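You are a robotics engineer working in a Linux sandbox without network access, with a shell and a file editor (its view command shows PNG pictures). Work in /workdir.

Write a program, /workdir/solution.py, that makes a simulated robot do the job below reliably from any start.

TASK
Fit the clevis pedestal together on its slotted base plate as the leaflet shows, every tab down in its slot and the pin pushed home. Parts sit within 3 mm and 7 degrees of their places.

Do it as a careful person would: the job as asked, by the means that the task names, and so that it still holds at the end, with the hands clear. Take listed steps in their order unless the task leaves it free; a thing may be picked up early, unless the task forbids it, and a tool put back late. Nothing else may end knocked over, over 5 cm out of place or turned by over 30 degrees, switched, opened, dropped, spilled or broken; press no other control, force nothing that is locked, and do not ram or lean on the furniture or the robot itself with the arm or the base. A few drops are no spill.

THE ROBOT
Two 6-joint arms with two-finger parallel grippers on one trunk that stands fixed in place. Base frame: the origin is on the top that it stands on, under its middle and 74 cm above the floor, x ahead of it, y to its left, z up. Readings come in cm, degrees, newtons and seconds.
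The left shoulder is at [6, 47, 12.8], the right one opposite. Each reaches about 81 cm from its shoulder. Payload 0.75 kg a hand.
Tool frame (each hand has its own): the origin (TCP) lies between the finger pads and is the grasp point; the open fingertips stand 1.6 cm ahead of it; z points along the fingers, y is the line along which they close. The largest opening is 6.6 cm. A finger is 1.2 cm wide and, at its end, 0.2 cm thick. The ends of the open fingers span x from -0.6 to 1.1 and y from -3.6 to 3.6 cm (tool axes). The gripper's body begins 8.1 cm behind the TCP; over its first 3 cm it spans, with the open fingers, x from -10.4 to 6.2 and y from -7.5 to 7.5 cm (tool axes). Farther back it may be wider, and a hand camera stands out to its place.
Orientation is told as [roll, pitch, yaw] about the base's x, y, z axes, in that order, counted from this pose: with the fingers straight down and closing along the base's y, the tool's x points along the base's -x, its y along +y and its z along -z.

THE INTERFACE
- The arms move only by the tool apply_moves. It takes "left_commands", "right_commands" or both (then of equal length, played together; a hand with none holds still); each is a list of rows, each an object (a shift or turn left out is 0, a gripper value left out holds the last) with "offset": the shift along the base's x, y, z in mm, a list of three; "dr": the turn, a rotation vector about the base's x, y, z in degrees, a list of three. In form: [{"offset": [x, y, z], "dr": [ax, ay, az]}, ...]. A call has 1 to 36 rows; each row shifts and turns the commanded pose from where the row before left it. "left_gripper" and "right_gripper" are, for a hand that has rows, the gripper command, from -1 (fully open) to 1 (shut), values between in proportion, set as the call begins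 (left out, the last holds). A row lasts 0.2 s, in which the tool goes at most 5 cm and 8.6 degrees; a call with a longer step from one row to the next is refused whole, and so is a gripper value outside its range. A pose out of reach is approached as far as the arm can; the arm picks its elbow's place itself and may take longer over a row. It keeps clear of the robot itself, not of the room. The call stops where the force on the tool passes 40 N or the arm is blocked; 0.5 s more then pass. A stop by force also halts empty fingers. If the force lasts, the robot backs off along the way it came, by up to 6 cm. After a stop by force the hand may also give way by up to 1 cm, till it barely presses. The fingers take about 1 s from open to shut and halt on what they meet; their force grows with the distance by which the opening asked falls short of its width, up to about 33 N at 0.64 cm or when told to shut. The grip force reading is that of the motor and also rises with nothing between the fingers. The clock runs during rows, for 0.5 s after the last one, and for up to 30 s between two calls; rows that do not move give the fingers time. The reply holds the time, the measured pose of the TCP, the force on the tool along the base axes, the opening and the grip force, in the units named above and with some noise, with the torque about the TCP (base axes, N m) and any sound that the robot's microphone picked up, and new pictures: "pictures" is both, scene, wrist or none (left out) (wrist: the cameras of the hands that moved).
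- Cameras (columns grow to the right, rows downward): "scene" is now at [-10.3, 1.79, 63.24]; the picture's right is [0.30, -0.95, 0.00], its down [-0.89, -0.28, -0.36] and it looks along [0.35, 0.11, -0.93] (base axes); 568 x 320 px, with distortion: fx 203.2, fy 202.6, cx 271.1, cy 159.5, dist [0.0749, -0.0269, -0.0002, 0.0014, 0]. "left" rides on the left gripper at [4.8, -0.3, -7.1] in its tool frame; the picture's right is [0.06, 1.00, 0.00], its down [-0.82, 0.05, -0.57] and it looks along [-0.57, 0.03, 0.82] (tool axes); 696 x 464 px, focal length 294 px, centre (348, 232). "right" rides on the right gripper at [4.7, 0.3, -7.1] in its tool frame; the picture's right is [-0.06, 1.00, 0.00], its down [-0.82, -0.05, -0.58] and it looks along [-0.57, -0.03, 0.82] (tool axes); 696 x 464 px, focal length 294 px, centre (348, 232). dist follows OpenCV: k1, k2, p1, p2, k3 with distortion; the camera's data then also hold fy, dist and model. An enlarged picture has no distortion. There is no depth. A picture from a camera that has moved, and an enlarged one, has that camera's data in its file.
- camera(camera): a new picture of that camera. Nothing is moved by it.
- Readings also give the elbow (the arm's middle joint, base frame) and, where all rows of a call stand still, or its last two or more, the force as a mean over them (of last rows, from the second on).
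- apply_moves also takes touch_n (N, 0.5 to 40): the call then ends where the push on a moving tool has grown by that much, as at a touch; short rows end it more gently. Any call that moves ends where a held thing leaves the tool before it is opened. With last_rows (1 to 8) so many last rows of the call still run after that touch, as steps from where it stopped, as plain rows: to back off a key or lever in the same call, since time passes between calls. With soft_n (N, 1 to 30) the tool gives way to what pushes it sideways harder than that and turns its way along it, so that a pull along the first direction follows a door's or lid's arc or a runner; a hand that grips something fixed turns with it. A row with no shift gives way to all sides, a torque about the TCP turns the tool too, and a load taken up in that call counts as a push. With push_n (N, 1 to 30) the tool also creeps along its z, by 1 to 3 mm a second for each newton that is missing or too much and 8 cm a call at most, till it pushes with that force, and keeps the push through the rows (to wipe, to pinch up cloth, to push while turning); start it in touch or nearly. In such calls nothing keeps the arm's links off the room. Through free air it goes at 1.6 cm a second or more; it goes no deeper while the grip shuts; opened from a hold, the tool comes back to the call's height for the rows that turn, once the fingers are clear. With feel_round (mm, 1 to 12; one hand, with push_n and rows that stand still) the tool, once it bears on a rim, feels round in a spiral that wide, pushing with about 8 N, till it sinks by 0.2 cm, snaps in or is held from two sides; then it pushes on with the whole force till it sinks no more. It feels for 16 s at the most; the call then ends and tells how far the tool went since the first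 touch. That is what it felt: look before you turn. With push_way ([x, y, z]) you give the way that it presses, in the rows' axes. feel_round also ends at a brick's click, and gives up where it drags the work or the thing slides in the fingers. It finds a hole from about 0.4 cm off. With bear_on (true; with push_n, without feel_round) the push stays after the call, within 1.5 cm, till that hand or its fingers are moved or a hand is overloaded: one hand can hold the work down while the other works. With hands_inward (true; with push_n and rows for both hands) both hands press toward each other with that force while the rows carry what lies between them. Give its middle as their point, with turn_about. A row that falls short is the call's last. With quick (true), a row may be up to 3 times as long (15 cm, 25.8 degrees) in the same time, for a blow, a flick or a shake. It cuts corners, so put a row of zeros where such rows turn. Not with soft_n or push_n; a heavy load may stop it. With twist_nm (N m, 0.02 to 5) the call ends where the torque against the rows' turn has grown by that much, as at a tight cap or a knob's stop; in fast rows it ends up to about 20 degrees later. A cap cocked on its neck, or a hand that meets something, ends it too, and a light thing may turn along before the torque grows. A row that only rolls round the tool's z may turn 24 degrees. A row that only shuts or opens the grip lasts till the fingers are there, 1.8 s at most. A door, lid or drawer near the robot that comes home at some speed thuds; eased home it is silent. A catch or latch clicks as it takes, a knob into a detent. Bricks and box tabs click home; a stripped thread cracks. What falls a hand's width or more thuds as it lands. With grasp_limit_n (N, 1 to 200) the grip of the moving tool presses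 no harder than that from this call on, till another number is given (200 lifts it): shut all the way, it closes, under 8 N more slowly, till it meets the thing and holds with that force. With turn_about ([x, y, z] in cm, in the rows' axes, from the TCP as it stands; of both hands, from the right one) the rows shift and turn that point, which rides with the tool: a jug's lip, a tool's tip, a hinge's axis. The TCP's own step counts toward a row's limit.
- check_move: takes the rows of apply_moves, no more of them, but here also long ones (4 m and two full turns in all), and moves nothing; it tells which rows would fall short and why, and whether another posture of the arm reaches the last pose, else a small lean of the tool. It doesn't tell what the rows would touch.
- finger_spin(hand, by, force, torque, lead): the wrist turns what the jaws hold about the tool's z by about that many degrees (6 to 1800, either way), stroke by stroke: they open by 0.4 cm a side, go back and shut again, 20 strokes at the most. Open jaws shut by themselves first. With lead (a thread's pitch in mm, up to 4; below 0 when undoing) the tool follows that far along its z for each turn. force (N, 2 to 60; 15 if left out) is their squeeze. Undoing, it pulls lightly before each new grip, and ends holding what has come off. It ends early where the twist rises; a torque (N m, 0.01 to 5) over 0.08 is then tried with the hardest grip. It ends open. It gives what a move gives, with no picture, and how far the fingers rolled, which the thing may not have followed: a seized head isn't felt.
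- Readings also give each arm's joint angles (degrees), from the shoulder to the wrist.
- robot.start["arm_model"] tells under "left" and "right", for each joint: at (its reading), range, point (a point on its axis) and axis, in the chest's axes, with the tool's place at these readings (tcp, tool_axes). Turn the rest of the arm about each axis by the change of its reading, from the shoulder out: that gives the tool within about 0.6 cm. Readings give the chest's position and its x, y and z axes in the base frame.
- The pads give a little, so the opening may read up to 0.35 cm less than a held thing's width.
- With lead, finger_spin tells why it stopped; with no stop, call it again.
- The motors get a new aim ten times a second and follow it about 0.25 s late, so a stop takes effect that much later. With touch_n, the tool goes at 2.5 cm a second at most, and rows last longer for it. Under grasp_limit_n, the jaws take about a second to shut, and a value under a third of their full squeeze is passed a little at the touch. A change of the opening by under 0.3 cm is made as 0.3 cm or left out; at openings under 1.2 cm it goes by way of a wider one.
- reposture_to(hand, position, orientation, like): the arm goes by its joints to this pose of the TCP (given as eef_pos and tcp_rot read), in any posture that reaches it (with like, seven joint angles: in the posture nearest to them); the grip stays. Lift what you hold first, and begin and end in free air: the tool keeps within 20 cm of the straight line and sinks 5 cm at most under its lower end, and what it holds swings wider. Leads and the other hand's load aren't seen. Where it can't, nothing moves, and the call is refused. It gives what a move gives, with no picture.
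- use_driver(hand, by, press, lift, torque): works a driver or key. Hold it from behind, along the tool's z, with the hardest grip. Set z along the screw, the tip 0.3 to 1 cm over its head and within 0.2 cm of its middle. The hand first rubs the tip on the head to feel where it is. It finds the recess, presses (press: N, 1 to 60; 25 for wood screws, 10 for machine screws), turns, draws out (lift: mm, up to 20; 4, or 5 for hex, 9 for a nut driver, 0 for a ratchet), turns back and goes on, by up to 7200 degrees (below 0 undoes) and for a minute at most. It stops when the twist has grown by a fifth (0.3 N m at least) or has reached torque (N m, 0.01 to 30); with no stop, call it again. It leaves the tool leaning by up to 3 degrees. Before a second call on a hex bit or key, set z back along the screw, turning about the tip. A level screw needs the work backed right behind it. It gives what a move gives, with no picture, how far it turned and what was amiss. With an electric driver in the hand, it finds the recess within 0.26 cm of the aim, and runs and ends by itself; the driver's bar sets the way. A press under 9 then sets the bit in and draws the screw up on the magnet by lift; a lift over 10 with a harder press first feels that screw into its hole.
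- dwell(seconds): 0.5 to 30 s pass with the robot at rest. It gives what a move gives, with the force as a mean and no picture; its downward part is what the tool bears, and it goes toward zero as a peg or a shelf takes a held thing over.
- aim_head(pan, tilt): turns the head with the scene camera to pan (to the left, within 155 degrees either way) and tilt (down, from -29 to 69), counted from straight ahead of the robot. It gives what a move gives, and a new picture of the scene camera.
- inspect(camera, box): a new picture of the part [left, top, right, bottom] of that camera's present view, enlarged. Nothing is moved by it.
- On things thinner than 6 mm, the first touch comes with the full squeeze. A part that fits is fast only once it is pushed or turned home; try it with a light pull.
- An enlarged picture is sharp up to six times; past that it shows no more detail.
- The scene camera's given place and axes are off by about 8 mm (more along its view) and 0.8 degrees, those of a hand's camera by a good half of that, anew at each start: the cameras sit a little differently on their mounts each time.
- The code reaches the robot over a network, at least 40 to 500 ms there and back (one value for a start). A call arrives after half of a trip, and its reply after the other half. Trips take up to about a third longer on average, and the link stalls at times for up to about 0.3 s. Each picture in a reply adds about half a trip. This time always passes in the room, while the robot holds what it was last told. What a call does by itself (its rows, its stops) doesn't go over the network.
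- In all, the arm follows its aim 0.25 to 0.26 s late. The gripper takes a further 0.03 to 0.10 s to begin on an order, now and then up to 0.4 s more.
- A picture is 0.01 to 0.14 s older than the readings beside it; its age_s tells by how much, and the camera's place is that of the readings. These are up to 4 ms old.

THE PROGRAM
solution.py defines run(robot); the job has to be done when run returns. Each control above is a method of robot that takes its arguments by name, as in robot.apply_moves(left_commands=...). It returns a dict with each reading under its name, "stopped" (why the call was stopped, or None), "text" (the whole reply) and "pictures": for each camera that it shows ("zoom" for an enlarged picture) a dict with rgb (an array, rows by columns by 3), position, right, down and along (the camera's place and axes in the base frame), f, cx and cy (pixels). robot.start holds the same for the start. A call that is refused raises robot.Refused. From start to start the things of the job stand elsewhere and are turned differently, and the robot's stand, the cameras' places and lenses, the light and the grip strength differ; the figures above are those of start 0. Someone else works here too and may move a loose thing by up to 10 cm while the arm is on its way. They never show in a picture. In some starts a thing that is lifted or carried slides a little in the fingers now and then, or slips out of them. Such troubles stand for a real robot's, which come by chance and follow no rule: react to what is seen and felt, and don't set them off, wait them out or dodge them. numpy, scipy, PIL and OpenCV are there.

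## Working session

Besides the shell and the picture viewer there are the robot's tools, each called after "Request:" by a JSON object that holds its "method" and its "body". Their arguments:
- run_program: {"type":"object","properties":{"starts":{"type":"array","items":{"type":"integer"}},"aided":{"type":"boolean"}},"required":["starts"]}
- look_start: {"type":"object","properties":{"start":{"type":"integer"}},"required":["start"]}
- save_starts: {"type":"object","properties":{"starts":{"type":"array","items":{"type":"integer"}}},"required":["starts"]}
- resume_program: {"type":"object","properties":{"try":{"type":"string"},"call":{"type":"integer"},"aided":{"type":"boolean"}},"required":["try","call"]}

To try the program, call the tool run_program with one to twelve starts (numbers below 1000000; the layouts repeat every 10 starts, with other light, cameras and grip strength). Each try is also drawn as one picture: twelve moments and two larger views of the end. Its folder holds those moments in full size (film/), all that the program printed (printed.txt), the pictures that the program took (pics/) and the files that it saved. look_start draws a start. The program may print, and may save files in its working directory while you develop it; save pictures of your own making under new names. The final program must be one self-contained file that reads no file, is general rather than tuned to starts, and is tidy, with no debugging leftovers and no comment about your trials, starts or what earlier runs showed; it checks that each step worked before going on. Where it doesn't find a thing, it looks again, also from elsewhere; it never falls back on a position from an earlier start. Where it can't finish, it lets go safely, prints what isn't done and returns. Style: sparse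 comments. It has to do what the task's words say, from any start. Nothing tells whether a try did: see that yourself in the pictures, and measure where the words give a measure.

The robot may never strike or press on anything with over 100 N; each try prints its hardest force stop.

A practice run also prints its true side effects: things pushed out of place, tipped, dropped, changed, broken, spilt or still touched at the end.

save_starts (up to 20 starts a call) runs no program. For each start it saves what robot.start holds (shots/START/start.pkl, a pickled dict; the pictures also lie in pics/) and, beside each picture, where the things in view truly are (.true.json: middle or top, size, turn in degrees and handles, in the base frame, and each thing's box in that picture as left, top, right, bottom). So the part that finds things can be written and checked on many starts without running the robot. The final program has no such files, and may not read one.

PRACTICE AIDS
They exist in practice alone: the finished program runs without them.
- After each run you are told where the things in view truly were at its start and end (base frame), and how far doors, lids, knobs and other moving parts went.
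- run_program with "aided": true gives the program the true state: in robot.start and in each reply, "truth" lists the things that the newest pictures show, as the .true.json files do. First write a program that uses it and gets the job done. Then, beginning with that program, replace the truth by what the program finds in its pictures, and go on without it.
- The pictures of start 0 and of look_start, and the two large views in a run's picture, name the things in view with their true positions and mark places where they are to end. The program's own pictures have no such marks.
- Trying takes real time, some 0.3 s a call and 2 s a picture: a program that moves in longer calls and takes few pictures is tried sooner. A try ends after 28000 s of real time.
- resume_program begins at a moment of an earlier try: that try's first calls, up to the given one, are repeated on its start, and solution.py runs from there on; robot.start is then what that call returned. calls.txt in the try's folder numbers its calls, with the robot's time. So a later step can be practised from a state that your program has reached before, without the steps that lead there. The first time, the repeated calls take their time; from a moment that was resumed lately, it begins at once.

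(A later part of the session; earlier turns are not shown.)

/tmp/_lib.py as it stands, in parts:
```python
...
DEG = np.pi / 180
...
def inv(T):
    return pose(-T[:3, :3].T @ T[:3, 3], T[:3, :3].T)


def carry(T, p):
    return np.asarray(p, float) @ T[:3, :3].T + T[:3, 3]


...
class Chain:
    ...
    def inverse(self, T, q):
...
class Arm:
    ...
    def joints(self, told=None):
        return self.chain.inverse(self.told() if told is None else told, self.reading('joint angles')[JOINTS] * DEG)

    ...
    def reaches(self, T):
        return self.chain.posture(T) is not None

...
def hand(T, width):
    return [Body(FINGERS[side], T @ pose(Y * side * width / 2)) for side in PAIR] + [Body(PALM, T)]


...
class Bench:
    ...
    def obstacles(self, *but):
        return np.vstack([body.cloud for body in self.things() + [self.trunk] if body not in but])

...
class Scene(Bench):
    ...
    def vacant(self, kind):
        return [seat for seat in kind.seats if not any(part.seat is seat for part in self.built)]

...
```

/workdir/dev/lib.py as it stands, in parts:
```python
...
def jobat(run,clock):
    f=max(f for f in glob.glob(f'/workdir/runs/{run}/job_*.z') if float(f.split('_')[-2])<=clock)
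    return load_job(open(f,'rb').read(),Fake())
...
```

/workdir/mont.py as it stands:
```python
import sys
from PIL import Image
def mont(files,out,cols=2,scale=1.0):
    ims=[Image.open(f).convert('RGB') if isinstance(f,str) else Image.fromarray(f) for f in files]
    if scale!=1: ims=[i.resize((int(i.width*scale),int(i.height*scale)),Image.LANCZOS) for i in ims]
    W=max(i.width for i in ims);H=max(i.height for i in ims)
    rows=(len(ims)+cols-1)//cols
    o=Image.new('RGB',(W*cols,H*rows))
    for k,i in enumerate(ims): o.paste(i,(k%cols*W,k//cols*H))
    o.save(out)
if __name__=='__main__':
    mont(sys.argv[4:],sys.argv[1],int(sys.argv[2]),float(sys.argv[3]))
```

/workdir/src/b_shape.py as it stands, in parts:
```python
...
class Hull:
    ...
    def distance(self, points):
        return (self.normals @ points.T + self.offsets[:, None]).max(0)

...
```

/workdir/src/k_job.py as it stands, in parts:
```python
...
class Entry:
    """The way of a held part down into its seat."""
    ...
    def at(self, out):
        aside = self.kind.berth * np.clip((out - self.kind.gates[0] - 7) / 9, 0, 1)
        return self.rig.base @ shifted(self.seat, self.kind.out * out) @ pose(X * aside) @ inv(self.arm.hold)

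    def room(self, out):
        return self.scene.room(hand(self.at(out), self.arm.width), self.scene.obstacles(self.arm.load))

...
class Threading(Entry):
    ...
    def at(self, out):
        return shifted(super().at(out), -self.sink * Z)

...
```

View /tmp/a.png

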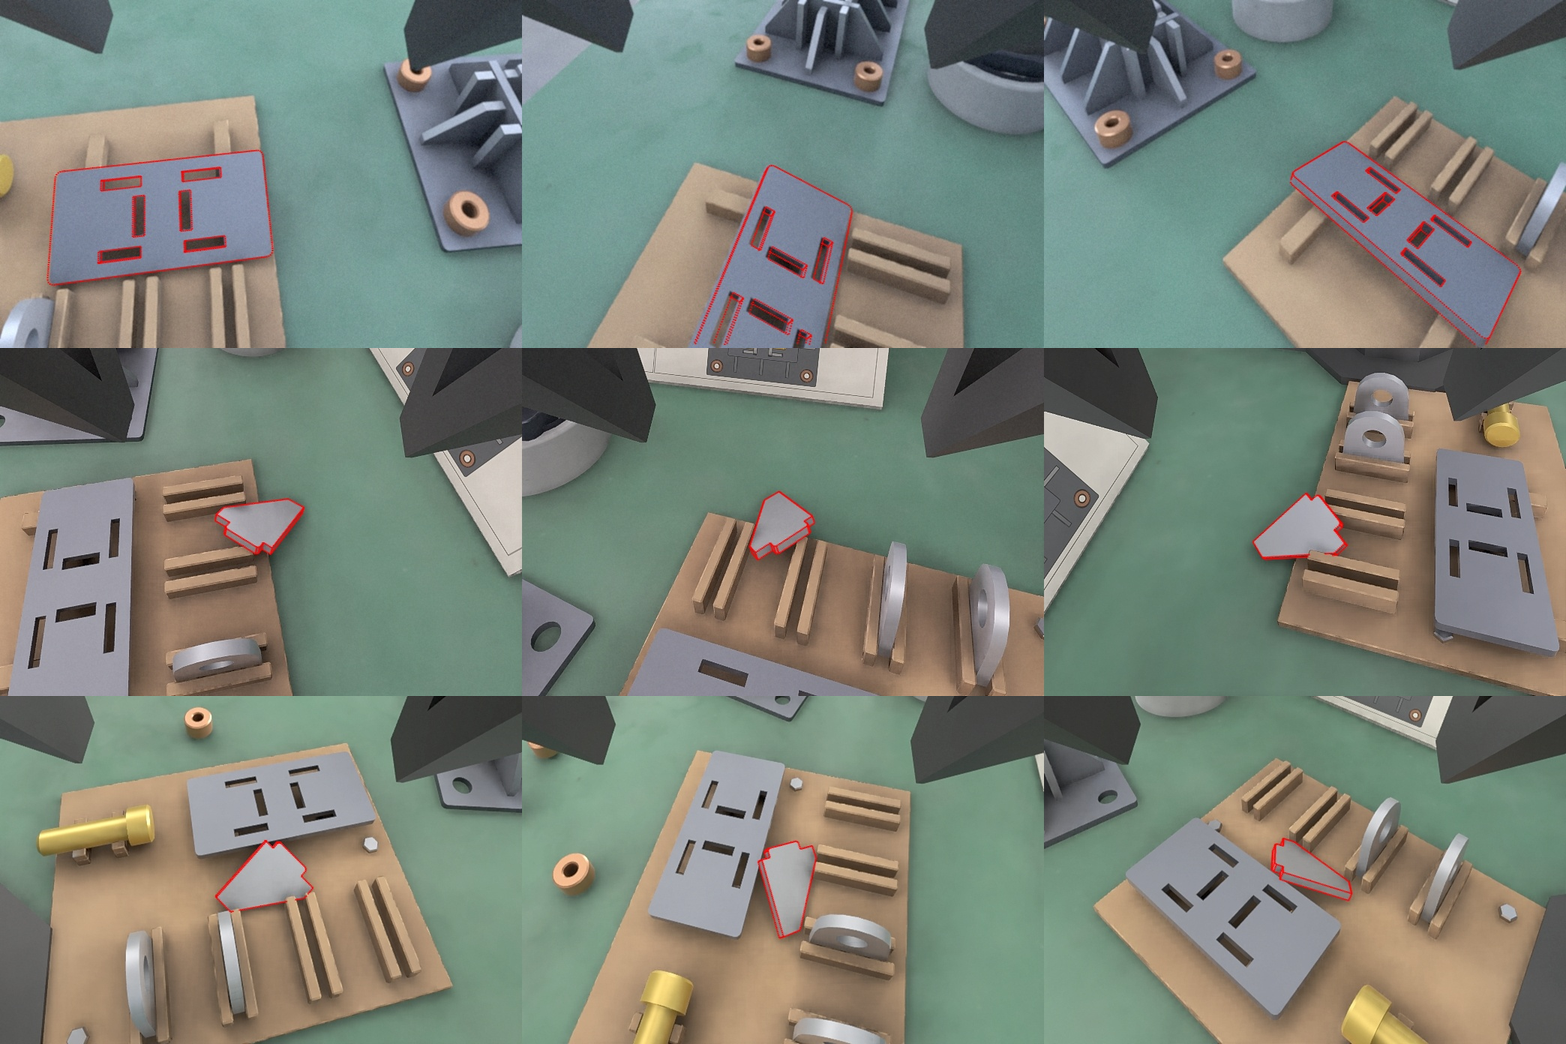

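```bash
cd /workdir && for s in 41 42 44 46; do echo "--- $s"; grep -E "==|TROUBLE|way |retreat|grasp" runs/030_start$s/log.txt | grep -B4 -A1 "no clear way" | sed 's/  */ /g' | cut -c1-290 | head -24; done
```

```text
--- 41
421 way right [ 300. -300. 190.]
427 == end gusset | l tip[ 0. -1. 4.] at[148. 95. 19.] z[-0.12 0.08 -0.99] face-56 | l tip[ 0. -1. 4.] at[261. 118. 61.] z[ 0. -0.61 -0.79] face-109 | r tip[ 5. 0. 12.] at[262. 95. 66.] z[-0. 0.61 -0.79] face177 | r tip[ 5. 0. 12.] at[ 128. -101. 34.] z[ 0.04 0.26 -0.97] face81 True
427 way left [127. 71. 80.]
469 grasp left 39.1 23.3 [ 0.69 -0.1 0.27 0.04 0.02 -0.06]
471 TROUBLE no clear way for the right hand
474 == end gusset | l tip[ 0. -1. 5.] at[149. 96. 57.] z[-0.07 0.08 -0.99] face-55 | l tip[ 0. -1. 5.] at[261. 117. 61.] z[ 0. -0.61 -0.79] face-109 | r tip[ 5. 0. 12.] at[262. 95. 66.] z[ 0. 0.61 -0.79] face177 | r tip[ 5. 0. 12.] at[ 128. -101. 34.] z[ 0.04 0.26 -0.97] face81 True
474 TROUBLE no clear way for the right hand
486 == end gusset | l tip[ 0. -1. 5.] at[149. 94. 60.] z[-0.07 0.07 -1. ] face-55 | l tip[ 0. -1. 5.] at[266. 113. 61.] z[-0.26 -0.56 -0.79] face-134 | r tip[ 5. 0. 12.] at[258. 93. 66.] z[ 0.26 0.56 -0.79] face152 | r tip[ 5. 0. 12.] at[ 128. -101. 34.] z[ 0.04 0.26 -0.97] face81 True
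486 TROUBLE no clear way for the right hand
499 way left [257. 110. 41.]
--- 42
552 grasp right 4.3 21.9 [ 0.27 -0.67 -0.58 0.17 -0.13 0.16]
556 way right [269. -9. 258.] [ 185. -192. 258.] [ 141. -135. 258.] [ 141. -135. 54.]
567 way left [219. -49. 92.]
591 TROUBLE the end gusset has slid too far in the fingers
595 TROUBLE no clear way for the left hand
602 way left [300. 300. 190.]
608 way right [ 144. -122. 114.] [ 187. -189. 114.] [271. -16. 114.] [271. -16. 106.]
616 TROUBLE no clear way for the left hand
628 way left [300. 300. 190.]
--- 44
736 way right [ 300. -300. 190.]
740 == end gusset | l tip[0. 1. 4.] at[122. 124. 19.] z[ 0.03 -0.08 -1. ] face-68 | l tip[0. 1. 4.] at[236. 168. 57.] z[ 0. -0.61 -0.79] face90 | r tip[ 8. 0. 10.] at[225. 144. 63.] z[ 0. 0.61 -0.79] face-180 | r tip[ 8. 0. 10.] at[187. 72. 32.] z[ 0. 0. -1.] face84 True
740 way left [ 87. 116. 79.]
781 grasp left 38.9 32.8 [-0.18 0.74 0.28 -0.04 -0.13 -0.01]
784 TROUBLE no clear way for the right hand
787 == end gusset | l tip[0. 1. 5.] at[123. 125. 60.] z[ 0.03 -0.08 -1. ] face-68 | l tip[0. 1. 5.] at[236. 168. 57.] z[ 0. -0.61 -0.79] face90 | r tip[ 8. 0. 10.] at[225. 144. 63.] z[ 0. 0.61 -0.79] face-180 | r tip[ 8. 0. 10.] at[187. 72. 32.] z[ 0. 0. -1.] face84 True
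787 TROUBLE no clear way for the right hand
795 == end gusset | l tip[0. 1. 5.] at[123. 123. 61.] z[ 0.03 -0.09 -1. ] face-68 | l tip[0. 1. 5.] at[244. 168. 57.] z[-0.26 -0.55 -0.79] face65 | r tip[ 8. 0. 10.] at[224. 151. 63.] z[ 0.26 0.55 -0.79] face155 | r tip[ 8. 0. 10.] at[187. 72. 32.] z[ 0. 0. -1.] face84 True
795 TROUBLE no clear way for the right hand
804 way left [248. 144. 55.] [248. 144. 43.]
--
1548 way right [ 300. -300. 190.]
1552 == clevis lug | l tip[ 0. 2. 20.] at[240. 277. 17.] z[ 0. -0.01 -1. ] face-118 | l tip[ 0. 2. 20.] at[255. 232. 68.] z[ 0. -0.71 -0.71] face-90 | r tip[ 0. 0. 27.] at[258. 208. 72.] z[ 0. 0.71 -0.71] face-0 | r tip[ 0. 0. 27.] at[179. -19. 105.] z[ 0. 0. -1.] face-7 True
1552 way left [271. 261. 77.]
1596 grasp left 40.7 33.1 [ 0.72 -0.09 0.63 0.01 -0.15 0.08]
1599 TROUBLE no clear way for the right hand
1602 == clevis lug | l tip[ 0. 2. 21.] at[242. 274. 59.] z[ 0.01 -0. -1. ] face-118 | l tip[ 0. 2. 21.] at[258. 231. 69.] z[-0.3 -0.64 -0.71] face-115 | r tip[ 0. 0. 27.] at[250. 208. 72.] z[ 0.3 0.64 -0.71] face-25 | r tip[ 0. 0. 27.] at[179. -19. 105.] z[ 0. 0. -1.] face-7 True
1602 TROUBLE no clear way for the right hand
1610 == clevis lug | l tip[ 0. 2. 21.] at[243. 273. 60.] z[ 0.01 -0.01 -1. ] face-118 | l tip[ 0. 2. 21.] at[ 255. -143. 69.] z[ 0. -0.71 -0.71] face-90 | r tip[ 0. 0. 27.] at[ 258. -167. 72.] z[ 0. 0.71 -0.71] face-0 | r tip[ 0. 0. 27.] at[179. -19. 105.] z[ 0. 0. -1.] face-7 True
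--- 46
620 way right [ 300. -300. 190.]
624 == end gusset | r tip[-9. 1. 19.] at[113. 110. 18.] z[-0.19 0.18 -0.97] face136 | r tip[-9. 1. 19.] at[296. -71. 68.] z[-0. 0.74 -0.67] face15 | l tip[ 5. 0. 12.] at[307. -47. 65.] z[ 0. -0.74 -0.67] face-171 | l tip[ 5. 0. 12.] at[161. 55. 34.] z[ 0.04 -0.38 -0.92] face-84 True
624 way right [148. 124. 76.]
675 grasp right 48.4 32.8 [-1.28 0.46 1.07 -0.09 -0.06 -0.14]
677 TROUBLE no clear way for the left hand
681 == end gusset | r tip[-11. 0. 19.] at[111. 111. 53.] z[-0.2 0.17 -0.96] face135 | r tip[-11. 0. 19.] at[ 310. -147. 68.] z[-0. 0.74 -0.67] face15 | l tip[ 5. 0. 12.] at[ 322. -122. 65.] z[ 0. -0.74 -0.67] face-171 | l tip[ 5. 0. 12.] at[161. 55. 34.] z[ 0.04 -0.38 -0.92] face-84 True
```

```bash
cd /workdir && awk '$1>=440 && $1<=790' runs/030_start42/log.txt | grep -E "==|TROUBLE|way |retreat|grasp|look|spot" | sed 's/  */ /g' | cut -c1-290; echo; grep -n "== clevis pin" runs/030_start46/log.txt | cut -c1-330
```

```text
440 way left [ 55. 175. 116.] [149. 38. 116.] [149. 38. 56.]
448 look [0.72 0.78] 161 [-0.57 -0.05 -0.11 0.52 0.46 0.39] base [144.63 -46.55 87.67]
461 look [0.74 0.67] 131 [ 0.06 -0.12 -0.13 0.23 -0.46 0.26] base [144.63 -46.49 87.64]
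489 == end gusset | l tip[-10. 0. 26.] at[ 82. 219. 50.] z[-0.5 0. -0.87] face-0 | l tip[-10. 0. 26.] at[270. 16. 78.] z[ 0. -0.5 -0.87] face90 | r tip[ 5. 0. 12.] at[270. -15. 67.] z[ 0. 0.5 -0.87] face90 | r tip[ 5. 0. 12.] at[ 141. -125. 33.] z[ 0.02 0.5 -0.87] face88 True
511 way left [112. 184. 102.]
517 spot 0.70 117 [ 0.72 3.28 0.23 0.85 -0.03 0.28] [-0.06 0.07 -0.29]
521 spot 0.62 55 [-0.37 -0.08 0.28 -0.24 0.09 0.37] [-0.13 -0.11 0.82]
528 grasp left 4.3 21.9 [-0.27 0.21 0.14 -0.18 -0.01 -0.13]
530 way right [305. -45. 119.]
533 way left [ 83. 221. 86.] [270. 41. 121.]
542 spot 0.88 172 [ 1.61 -0.76 0.67 -0.16 -0.21 -0.14] [ 0. -0.01 0.01]
546 spot 0.87 120 [ 0.05 -1.54 -0.16 -0.25 0.04 -0.02] [-0.04 -1.1 -0.56]
552 grasp right 4.3 21.9 [ 0.27 -0.67 -0.58 0.17 -0.13 0.16]
556 way right [269. -9. 258.] [ 185. -192. 258.] [ 141. -135. 258.] [ 141. -135. 54.]
567 way left [219. -49. 92.]
578 look [0.78 0.81] 172 [ 0.8 0.52 -0.4 -0.17 0.06 0.06] base [147.16 -46.56 87.71]
591 look [0.77 0.85] 163 [ 0.28 -0.58 -0.07 -0.78 0.08 -0.31] base [147.16 -46.08 87.65]
591 TROUBLE the end gusset has slid too far in the fingers
595 TROUBLE no clear way for the left hand
602 way left [300. 300. 190.]
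608 way right [ 144. -122. 114.] [ 187. -189. 114.] [271. -16. 114.] [271. -16. 106.]
616 TROUBLE no clear way for the left hand
628 way left [300. 300. 190.]
632 way left [127. -44. 184.] [127. -44. 112.]
660 way left [126. -45. 119.]
754 == end gusset | r tip[ 3. 0. 12.] at[269. -17. 102.] z[ 0. 0.49 -0.87] face90 | r tip[ 3. 0. 12.] at[266. -13. 32.] z[ 0.15 0.48 -0.87] face75 False
754 way right [266. -13. 57.]
772 == end gusset | r tip[ 5. 0. 12.] at[269. -9. 33.] z[ 0.07 0.26 -0.96] face74 | r tip[ 5. 0. 12.] at[ 144. -121. 34.] z[ 0.01 0.26 -0.97] face88 True
772 way right [299. -34. 91.]
776 way left [121. -46. 152.] [117. 54. 169.]
782 spot 0.92 202 [-0.92 0.16 0.89 -0.43 0.13 -0.66] [-0. -0. -0.]
785 spot 0.86 122 [-0.15 -1.08 0.98 -0.18 0.08 0.21] [-0.13 -0.28 0.39]

479:1330 == clevis pin | l tip[-8.  0.  5.] at[201. 312.  33.] z[ 0.01 -0.26 -0.97] face-90 | l tip[-8.  0.  5.] at[167. -52.  98.] z[ 0.51 -0.2  -0.84] face-91 True
500:1437 == clevis pin | l tip[21.  0. -4.] at[159. 274.  28.] z[-0.25 -0.11 -0.96] face-105 | l tip[21.  0. -4.] at[295. 115.  59.] z[ 0.   -0.85 -0.53] face171 | r tip[-6.  0.  5.] at[320.  97.  69.] z[-0.    0.85 -0.53] face-169 | r tip[-6.  0.  5.] at[173. -51.  99.] z[-0.01  0.13 -0.99] face96 True
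702:1737 == clevis pin | r tip[-7.  0.  6.] at[ 178. -114.   97.] z[ 0.07  0.15 -0.99] face97 | r tip[-7.  0.  6.] at[167. -52.  96.] z[ 0.55  0.2  -0.81] face101 True
```

```bash
cd /workdir && python - <<'EOF'
exec(open('/workdir/dev/lib.py').read())
job=jobat('030_start42',592)
arm=job.arms[1]; part=arm.load; print(job.link.readings['clock'], part.kind.name)
seat=job.vacant(part.kind)[0]
e=Entry(job,arm,seat)
T=e.at(0); print(T, e.room(0), e.room(2), arm.reaches(T), arm.joints()/DEG, arm.chain.inverse(T,arm.joints())/DEG, arm.chain.limits.T/DEG)
pts=job.obstacles(part)
for b in hand(T,arm.width):
    for s in b.shape.solids:
        d=s.distance(carry(inv(b.T),pts)); print(d.min(), pts[d.argmin()], carry(inv(T),pts[d.argmin()]))
EOF
awk '$1>=1437 && $1<=1800' runs/030_start46/log.txt | grep -v register | sed 's/  */ /g' | cut -c1-130 | head -75
```

```text
590.6 end gusset
[[  -0.04   -1.      0.04  143.94]
 [  -0.87    0.05    0.5  -122.97]
 [  -0.5    -0.01   -0.87   32.97]
 [   0.      0.      0.      1.  ]] 7.613751515678967 8.53715356292778 False [ 71.97  -3.24 137.16  23.94  19.69 -37.89] [ 72.83  -0.35 138.18  26.84  14.31 -38.79] [[-175. -104.    2. -175. -105. -175.]
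 [ 175.   70.  178.  175.  126.  175.]]
7.613751515678967 [ 152.18 -123.55    6.  ] [13.66 -7.93 23.37]
31.46898067248246 [ 124.3  -102.62   56.02] [-28.35  20.42 -10.53]
7.62555787484245 [ 140.19 -123.05    6.  ] [13.71  4.07 23.17]
31.46898067248246 [ 124.3  -102.62   56.02] [-28.35  20.42 -10.53]
48.18040145200963 [ 199.19 -219.81   19.73] [ 88.18 -60.16 -34.79]
28.63042212581111 [ 126.   -219.35   19.88] [ 90.63  12.95 -37.42]
62.90844014974344 [ 134.88 -231.6    19.82] [100.91   3.43 -43.15]
86.30495437110697 [ 121.73 -179.43   19.92] [ 56.25  19.33 -17.7 ]
1437 hunt clevis pin 244 0.65 [0.28 0.82 0.82 0.74 0.5 ] [157.81 277.63 16.76] [-0.08 -0.2 0.98] 70
1437 == clevis pin | l tip[21. 0. -4.] at[159. 274. 28.] z[-0.25 -0.11 -0.96] face-105 | l tip[21. 0. -4.] at[295. 115. 59.] z[ 0.
1437 way left [206. 270. 79.]
1511 spot 0.92 180 [ 6.67 1.27 0.1 0.28 2.18 -0.62] [ 0. 0. -0.]
1513 spot 0.92 176 [-0.27 -0.24 -0.06 -0.09 -0.33 -0.02] [-0.09 -0.11 0.05]
1520 grasp left 14.9 33.4 [ 0.07 -0.46 0.57 0. 0. -0.03]
1522 way right [307. 63. 128.]
1532 way left [295. 158. 86.]
1544 way right [307. 63. 128.]
1547 spot 0.91 168 [ 1.5 -0.92 1.53 -55.42 -4.82 -22.23] [-0. -0. 0.]
1550 spot 0.91 165 [ 0.33 -0.41 0.4 -0.05 0.03 -0.02] [ 0.27 -0.36 0.34]
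1556 grasp right 23.0 33.5 [-0.47 0.25 0.11 -0.19 0.02 -0.16]
1560 way right [323. 95. 238.] [ 226. -131. 238.] [ 180. -114. 238.] [ 180. -114. 99.]
1594 way left [250. 36. 147.]
1604 look [0.86 0.82] 281 [-0.49 -0.33 -1. -0.69 0.04 0.1 ] base [169.5 -19.92 96.41]
1604 review threaded boss [ 0.2 -0.18 -1.57 0.21 0.52 -0.03]
1608 at [-63.65 -1.92 -0.74 0.02 0.07 -0.49] [-0.1 -1.4 -0.5]
1609 at [-63.29 -0.21 0.03 0.02 -0.23 -0.1 ] [ 0.9 3.5 -1.2]
1610 at [-63.17 -0.29 -0.86 0.02 0.16 0.01] [-1.1 -3.6 -2.4]
1610 at [-63.17 -0.29 -0.86 0.02 0.16 0.01] [-1.1 -3.6 -2.4]
1612 at [-59.57 0.97 -1.14 0.03 0.57 0.12] [-1. -4.4 -1.8]
1612 look [0.87 0.75] 237 [ 0.03 -0.27 -0.17 -1.09 -0.01 0.1 ] base [169.37 -19.92 96.41]
1612 lug [-0.01 -0.02]
1612 lug [-0. 0.01]
1614 at [-56.74 -0.15 -0.8 -0.06 0.29 0.08] [ 1.3 2.5 -1.9]
1614 look [0.85 0.75] 237 [ 0.19 -0.19 -0.22 -0.99 0.02 0.23] base [169.25 -19.92 96.42]
1614 lug [-0.02 -0.04]
1614 lug [0.01 0.03]
1617 at [-54.31 -0.94 0.08 0.04 -0.2 0.1 ] [ 0.2 1.9 -0.5]
1617 look [0.81 0.78] 237 [-0.17 0.31 0.2 0.1 0.08 -0.13] base [169.24 -19.96 96.4 ]
1617 lug [-0.03 -0.04]
1617 lug [-0.01 -0.06]
1619 at [-53.58 -0.11 -0.71 -0.08 -0.11 0.26] [-0.9 -4.3 -1.9]
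1619 look [0.83 0.77] 237 [ 0.14 -0.55 0.09 -0.38 -0.01 0.12] base [169.22 -19.95 96.45]
1619 lug [-0.01 -0.03]
1619 lug [0. 0.02]
1621 at [-50.84 -0.5 -1.03 -0.27 -0.01 0.02] [-0.9 -4.3 -0.7]
1621 look [0.84 0.71] 240 [-0.14 -0.04 0.12 -1.35 0.08 0.09] base [169.16 -19.88 96.47]
1621 lug [ 0. -0.07]
1621 lug [ 0.5 10.09]
1621 at [-50.76 -0.35 -1.14 1.08 0.08 0.09] [-0.9 -4.3 -0.7]
1625 at [-52.68 -0.35 -1.03 -0.19 -0.04 0.14] [ 0.2 -3.4 -0.3]
1625 look [0.81 0.76] 245 [-0.2 0.03 -0.31 -0.02 -0.09 0.11] base [169.1 -19.93 96.47]
1625 lug [-0.03 -0.1 ]
1625 lug [0. 0.17]
1627 at [-51.24 -0.36 -0.67 -0.17 -0.13 0.16] [-0.6 -4.6 -1.2]
1627 look [0.85 0.79] 256 [ 0.5 -0.03 0.01 -0.42 -0.03 0.23] base [169.08 -19.93 96.47]
1627 lug [-0.03 -0.09]
1627 lug [-0.01 0.09]
1630 at [-46.22 -0.39 -0.42 0.18 0.03 -0.1 ] [-0.4 -3.3 -1. ]
1630 look [0.82 0.82] 261 [-0.2 0.04 0.01 0.35 0.01 0.03] base [169.19 -19.81 96.5 ]
1630 lug [-0.03 -0.1 ]
1630 lug [-0. 0.18]
1633 at [-41.36 -0.11 -0.63 -0.17 -0.04 0.31] [ 0. -2.9 0.7]
1633 look [0.84 0.77] 240 [ 0.36 -0.04 -0.08 -0.09 -0.03 -0.1 ] base [169.2 -19.82 96.5 ]
1633 lug [ 0. -0.14]
1633 lug [0.01 0.44]
1635 at [-35.93 -0.46 -0.53 -0.18 0.12 0.31] [-0.9 -4.7 0.1]
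1635 look [0.81 0.75] 210 [ 0.01 -0.05 0.2 -0.33 0.02 -0.1 ] base [169.28 -19.57 96.53]
1635 lug [-0.02 -0.18]
1635 lug [-0.03 0.39]
1638 at [-31.51 -0.24 -0.85 -0.07 0.02 0.3 ] [-0.6 -3.8 -1.3]
1638 look [0.82 0.78] 197 [-0.38 0.18 -0.09 0.46 0.03 -0.25] base [169.14 -19.52 96.49]
1638 lug [-0. -0.17]
1638 lug [-0.02 0.05]
1640 at [-29.15 0.11 -0.82 -0.35 -0.14 0.25] [-0.5 -2.8 -1.4]
1640 look [0.85 0.74] 192 [ 0.38 -0.31 -0.01 -0.04 0.06 0.22] base [169.19 -19.4 96.49]
1640 lug [ 0. -0.14]
1640 lug [-0.01 -0.02]
1643 at [-28.45 -0.92 -0.66 -0.09 0.17 -0.02] [-1.2 -3.1 0.1]
1643 look [0.84 0.78] 200 [-0.13 0.47 -0.12 0.56 0.02 -0.13] base [169.21 -19.26 96.49]
1643 lug [-0.05 -0.18]
1643 lug [-0.04 0.2 ]
1645 at [-26.03 -0.14 -0.62 -0.38 -0.02 0.06] [-1.6 -4.1 0.2]
1645 look [0.84 0.67] 199 [ 0.06 -0.16 0.23 -0.35 0.1 -0.01] base [169.18 -19.1 96.47]
```

```bash
cd /workdir && awk '$1>=1645 && $1<=1800' runs/030_start46/log.txt | grep -vE "register" | sed 's/  */ /g' | awk '/ look /{printf " L%s%s", $3,$4; next} / lug \[/{printf " %s", substr($0,9); next} {printf "\n%s", substr($0,1,90)}' | head -70
```

```text
1645 at [-26.03 -0.14 -0.62 -0.38 -0.02 0.06] [-1.6 -4.1 0.2] L[0.840.67]  [0.33 5.71]  [-0.02 0.08]
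1648 at [-22.21 -0.14 -0.54 0.07 0.54 -0.01] [-1.1 -6.1 -0.2] L[0.840.57]  [ 1.11 17.33]
1648 at [-22.26 -0.27 -0.3 0.2 0.25 -0. ] [-1.1 -6.1 -0.2]
1652 at [-22.84 -0.33 -0.26 -0. 0.04 0.07] [-1.1 -3.8 0.6] L[0.840.67]
1652 lug False
1652 at [-22.84 -0.41 -0.59 -0.3 0.18 -0.09] [-1.1 -3.8 0.6]
1656 at [-23.81 0.31 -1.12 -0.2 -0.11 0.01] [-1. -3.6 -0.9] L[0.840.6  [ 2.5 16.76]
1656 at [-23.77 0.29 -0.81 -0.06 -0.27 0.09] [-1. -3.6 -0.9]
1659 at [-26.17 0.49 -0.53 0.04 -0.17 0.1 ] [ 1.1 4.9 -0.4]
1659 at [-26.17 0.49 -0.53 0.04 -0.17 0.1 ] [ 1.1 4.9 -0.4] L[0.840.8
1673 review threaded boss [ 0.03 -0.38 -1.31 -0.24 0.68 0.01]
1676 at [-64.34 0.54 -1.8 -0.08 0.02 0.27] [-1.1 -3.1 -1.9]
1677 at [-63.92 0.48 -2.19 0.13 0.43 -0.3 ] [-0.5 -3.3 -1.7]
1678 at [-60.79 0.72 -1.09 -0.06 -0.08 -0.03] [-1.1 -2.4 -1.8]
1680 at [-60.37 0.69 -0.96 -0.07 -0.18 0.27] [-1.4 -2.6 -0.6]
1681 at [-59.68 -0.39 -1.67 -0.07 0.32 0.18] [-1.2 -3.7 -0.8]
1682 at [-57.75 -0.91 -0.98 -0.14 -0.17 -0.43] [-0.3 -1.5 -1.4]
1683 at [-57.55 1.12 -1.63 0.23 0.13 0.21] [-0.3 -3.1 -1.7]
1683 at [-57.55 1.12 -1.63 0.23 0.13 0.21] [-0.3 -3.1 -1.7]
1684 at [-55.5 -0.25 -1.24 0.23 0.13 0.21] [-1.3 -3.3 -2.7] L[0.850.79]  [ 0.04 -0.05]  [0. 0.]
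1686 at [-53.6 -0.15 -1.52 0.19 0.18 0.01] [-1.1 -3.9 -0.8] L[0.850.73]  [-0. -0.09]  [0.14 2.84]
1689 at [-51.72 -0.55 -0.72 0.17 0.23 0.09] [-0.9 -3.9 -1.2] L[0.830.65]  [ 0.02 -0.08]  [ 0.46 10.34]
1689 at [-50.74 -0.67 -0.85 -0.02 -0.06 0.09] [-0.9 -3.9 -1.2]
1693 at [-53.89 -0.01 -1.44 -0.03 -0.05 -0.02] [-0.1 -3.2 -1.9] L[0.860.76]  [ 0. -0.08]  [-0.04 -0.02]
1695 at [-51.25 -0.21 -1.13 -0.03 0.38 -0.09] [-1.4 -5.3 0. ] L[0.860.68]  [ 0.01 -0.09]  [0.46 9.96]
1695 at [-50.93 -0.47 -1.02 -0.35 0.18 -0.02] [-1.4 -5.3 0. ]
1699 at [-53.51 0.27 -0.86 0.03 -0.01 0.12] [-0.2 -2.5 -1.2] L[0.850.78]  [-0.05 -0.15]  [-0.11 0.97]
1701 at [-51.66 -0.68 -0.93 0.18 0.15 -0.23] [-1.5 -4.3 -1.5] L[0.840.7  [-0.04 -0.07]  [0.29 6.74]
1704 at [-48.46 -0.47 -0.07 -0.09 0.2 -0.18] [-1.4 -7.1 1. ] L[0.830.66]  [ 0.01 -0.06]  [ 0.68 13.54]
1704 at [-48.59 -0.54 -0.02 0.49 0.24 -0.11] [-1.4 -7.1 1. ]
1708 at [-50.85 -0.22 -1.08 0.1 0.04 -0.17] [-0.2 -4. -0.6] L[0.860.68]  [-0.01 -0.04]  [ 0.87 11.75]
1708 at [-50.53 -0.27 -1.36 0.02 0.05 -0.15] [-0.2 -4. -0.6]
1711 at [-53.66 0.3 -1.03 -0.09 -0.06 0.03] [ 1.2 3.7 -1.3]
1711 at [-53.66 0.3 -1.03 -0.09 -0.06 0.03] [ 1.2 3.7 -1.3]
1717 TROUBLE the clevis pin does not go in
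1719 way left [300. 300. 190.]
1725 way right [ 179. -115. 109.] [ 225. -135. 109.] [323. 95. 111.]
1737 == clevis pin | r tip[-7. 0. 6.] at[ 178. -114. 97.] z[ 0.07 0.15 -0.99] face97 | r t
1737 way right [325. 95. 107.] [ 220. -128. 107.] [ 174. -115. 107.] [ 174. -115. 95.]
1753 way left [233. 20. 137.] L[0.820.86]
1764 at [-65.14 0.94 0.6 0.11 0.24 0.08] [-0.6 3.2 -2.4]
1765 at [-61.47 0.08 0.05 -0.15 -0.09 0.34] [ 0. -2.4 -1.1]
1766 at [-61.04 0.15 -1.6 -0.04 -0.06 -0.35] [ 0.9 -3.5 -1.5]
1768 at [-58.5 0.5 -0.65 0.18 -0.35 -0.23] [-0.4 0.5 -2.8]
1768 at [-58.5 0.5 -0.65 0.18 -0.35 -0.23] [-0.4 0.5 -2.8]
1769 at [-57.3 -0.09 -0.68 -0.03 -0.16 -0.25] [ 0.4 -2.5 -2.3] L[0.870.82]  [ 0.02 -0.06]  [0.01 0.07]
1771 at [-54.37 0.11 -0.72 -0.01 -0.03 0.02] [-0.5 -3.1 -0.7] L[0.820.84]  [ 0.02 -0.05]  [-0.02 -0.06]
1774 at [-51.04 -0.04 -0.65 0.24 0.09 -0.04] [ 0.1 -2.5 -0.3] L[0.80.86]  [ 0.04 -0.06]  [0.02 0.14]
1776 at [-46.88 0.01 -0.55 -0.01 0.11 -0.15] [-1.3 -3.1 -1.3] L[0.790.84]  [ 0.04 -0.08]  [0. 0.07]
1779 at [-42.05 -0.25 -0.42 0.04 0.02 -0.04] [-0.3 -3. -0.1] L[0.810.83]  [ 0.05 -0.1 ]  [0.05 0.28]
1782 at [-38.64 -0.03 -0.18 0.12 0.19 0.02] [ 0.7 -2.7 -1.5] L[0.830.81]  [ 0.05 -0.02]  [0.03 0.05]
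1784 at [-33.15 -0.26 -0.74 0.17 0.17 -0.11] [ 0.7 -3.5 -1.1] L[0.80.86]  [ 0.03 -0.1 ]  [0.02 0.23]
1787 at [-32.71 -0.13 -0.45 0.07 0.3 -0.09] [ 1. -1. 3.4] L[0.80.87]  [ 0.07 -0.1 ]  [0.04 0.24]
1789 at [-29.39 0.1 -0.85 0.18 0.31 -0.05] [ 1.6 -4.2 -0.4] L[0.820.82]  [ 0.04 -0.12]  [0.05 0.04]
1792 at [-25.99 -0.15 -0.54 -0.07 -0.05 -0.23] [ 0.5 -2. 1. ] L[0.810.75]  [0.4 4.56]  [0.08 0.02]
1794 at [-24.29 0.27 -0.23 -0.09 0.2 -0.27] [ 0. -5.3 0.8] L[0.840.71]  [ 0.63 10.51]
1794 at [-24.13 0.12 -0.53 -0.14 0.19 -0.26] [ 0. -5.3 0.8]
1798 at [-25.82 -0.19 -0.88 0.08 0. 0.06] [-0.7 -1.5 3.2] L[0.80.74]  [0.46 4.78]  [0.19 1.52]
```

```bash
cd /workdir && cat > dev/t_pin.py <<'EOF'
import glob,re,sys,numpy as np
for f in sorted(glob.glob('/workdir/runs/0*/log.txt')):
    if f.split('/')[3][:3] < sys.argv[1]: continue
    L=open(f).read().split('\n'); i=[k for k,l in enumerate(L) if re.match(r'\d+ +lug ',l)]
    if not i: continue
    plan=[l for l in L if '== clevis pin' in l]
    out=[];at=None
    for l in L[i[0]-8:]:
        v=[float(x) for x in re.findall(r'-?\d+\.\d*',l)]
        if re.match(r'\d+ +at ',l): at=v
        if ' press ' in l: at=[0,0,0]
        if re.match(r'\d+ +lug ',l) and at and (len(v)<2 or abs(v[1])>7.5 or v[0]>0.9): out.append('%.0f(%.1f,%.1f):%s'%(*at[:3],'X' if len(v)<2 else '%.1f/%.0f'%tuple(v)))
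    print(f.split('/')[3], re.findall(r'\| ([lr]) tip',plan[-1])[-1] if plan else '', ' '.join(out)[:330])
EOF
python dev/t_pin.py 020
```

```text
023_start26 l -28(0.9,1.1):0.7/8 -21(-0.2,0.8):0.5/8 0(0.0,0.0):0.6/10
023_start29 r -59(0.6,-0.5):X -59(0.7,-1.0):X -58(-0.4,-1.7):X -58(0.6,-1.3):X -56(-0.0,-0.6):X -57(-1.4,-1.7):X -57(0.1,-2.6):X -59(-0.5,-1.3):X -57(0.6,-1.3):X -57(0.2,-1.9):X -59(0.2,-1.3):X -59(0.8,-1.0):X -59(-0.4,-1.6):X -58(0.7,-1.6):X -59(0.6,-1.8):X -57(-0.3,-1.2):X -56(0.2,-1.7):X -59(1.0,-1.4):X -58(-0.4,-0.2):X -58(-0.0,-1.9):X -5
028_start30 l 
028_start31 l -25(-0.1,-0.4):0.6/8 -24(1.0,-0.4):0.7/11
028_start34 l 
028_start35 l 
028_start37 l 
030_start40 r -50(-0.0,-2.4):0.6/13 -50(0.8,-1.3):0.6/12 -51(0.2,-2.1):0.5/9 -48(-0.3,-1.7):1.1/17 -52(0.9,-3.2):0.6/10 -23(-0.1,0.0):0.8/11 -23(-0.3,-0.4):1.0/14
030_start41 l -24(1.1,0.1):0.7/10
030_start43 l -26(0.6,-0.4):0.6/9
030_start44 l 
030_start46 r -51(-0.5,-1.0):0.5/10 -22(-0.1,-0.5):1.1/17 -23(-0.3,-0.3):X -24(0.3,-1.1):2.5/17 -52(-0.6,-0.7):0.5/10 -51(-0.2,-1.1):0.5/10 -48(-0.5,-0.1):0.7/14 -51(-0.2,-1.1):0.9/12 -24(0.3,-0.2):0.6/11 -22(-0.6,-0.2):1.0/16 -20(-0.1,-0.7):X -18(0.1,-0.6):X
```

```bash
cd /workdir && python mont.py /tmp/a.png 1 1 runs/030_start46/d1619_look.jpg runs/030_start46/d1645_look.jpg
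```

```text
(no output)
```

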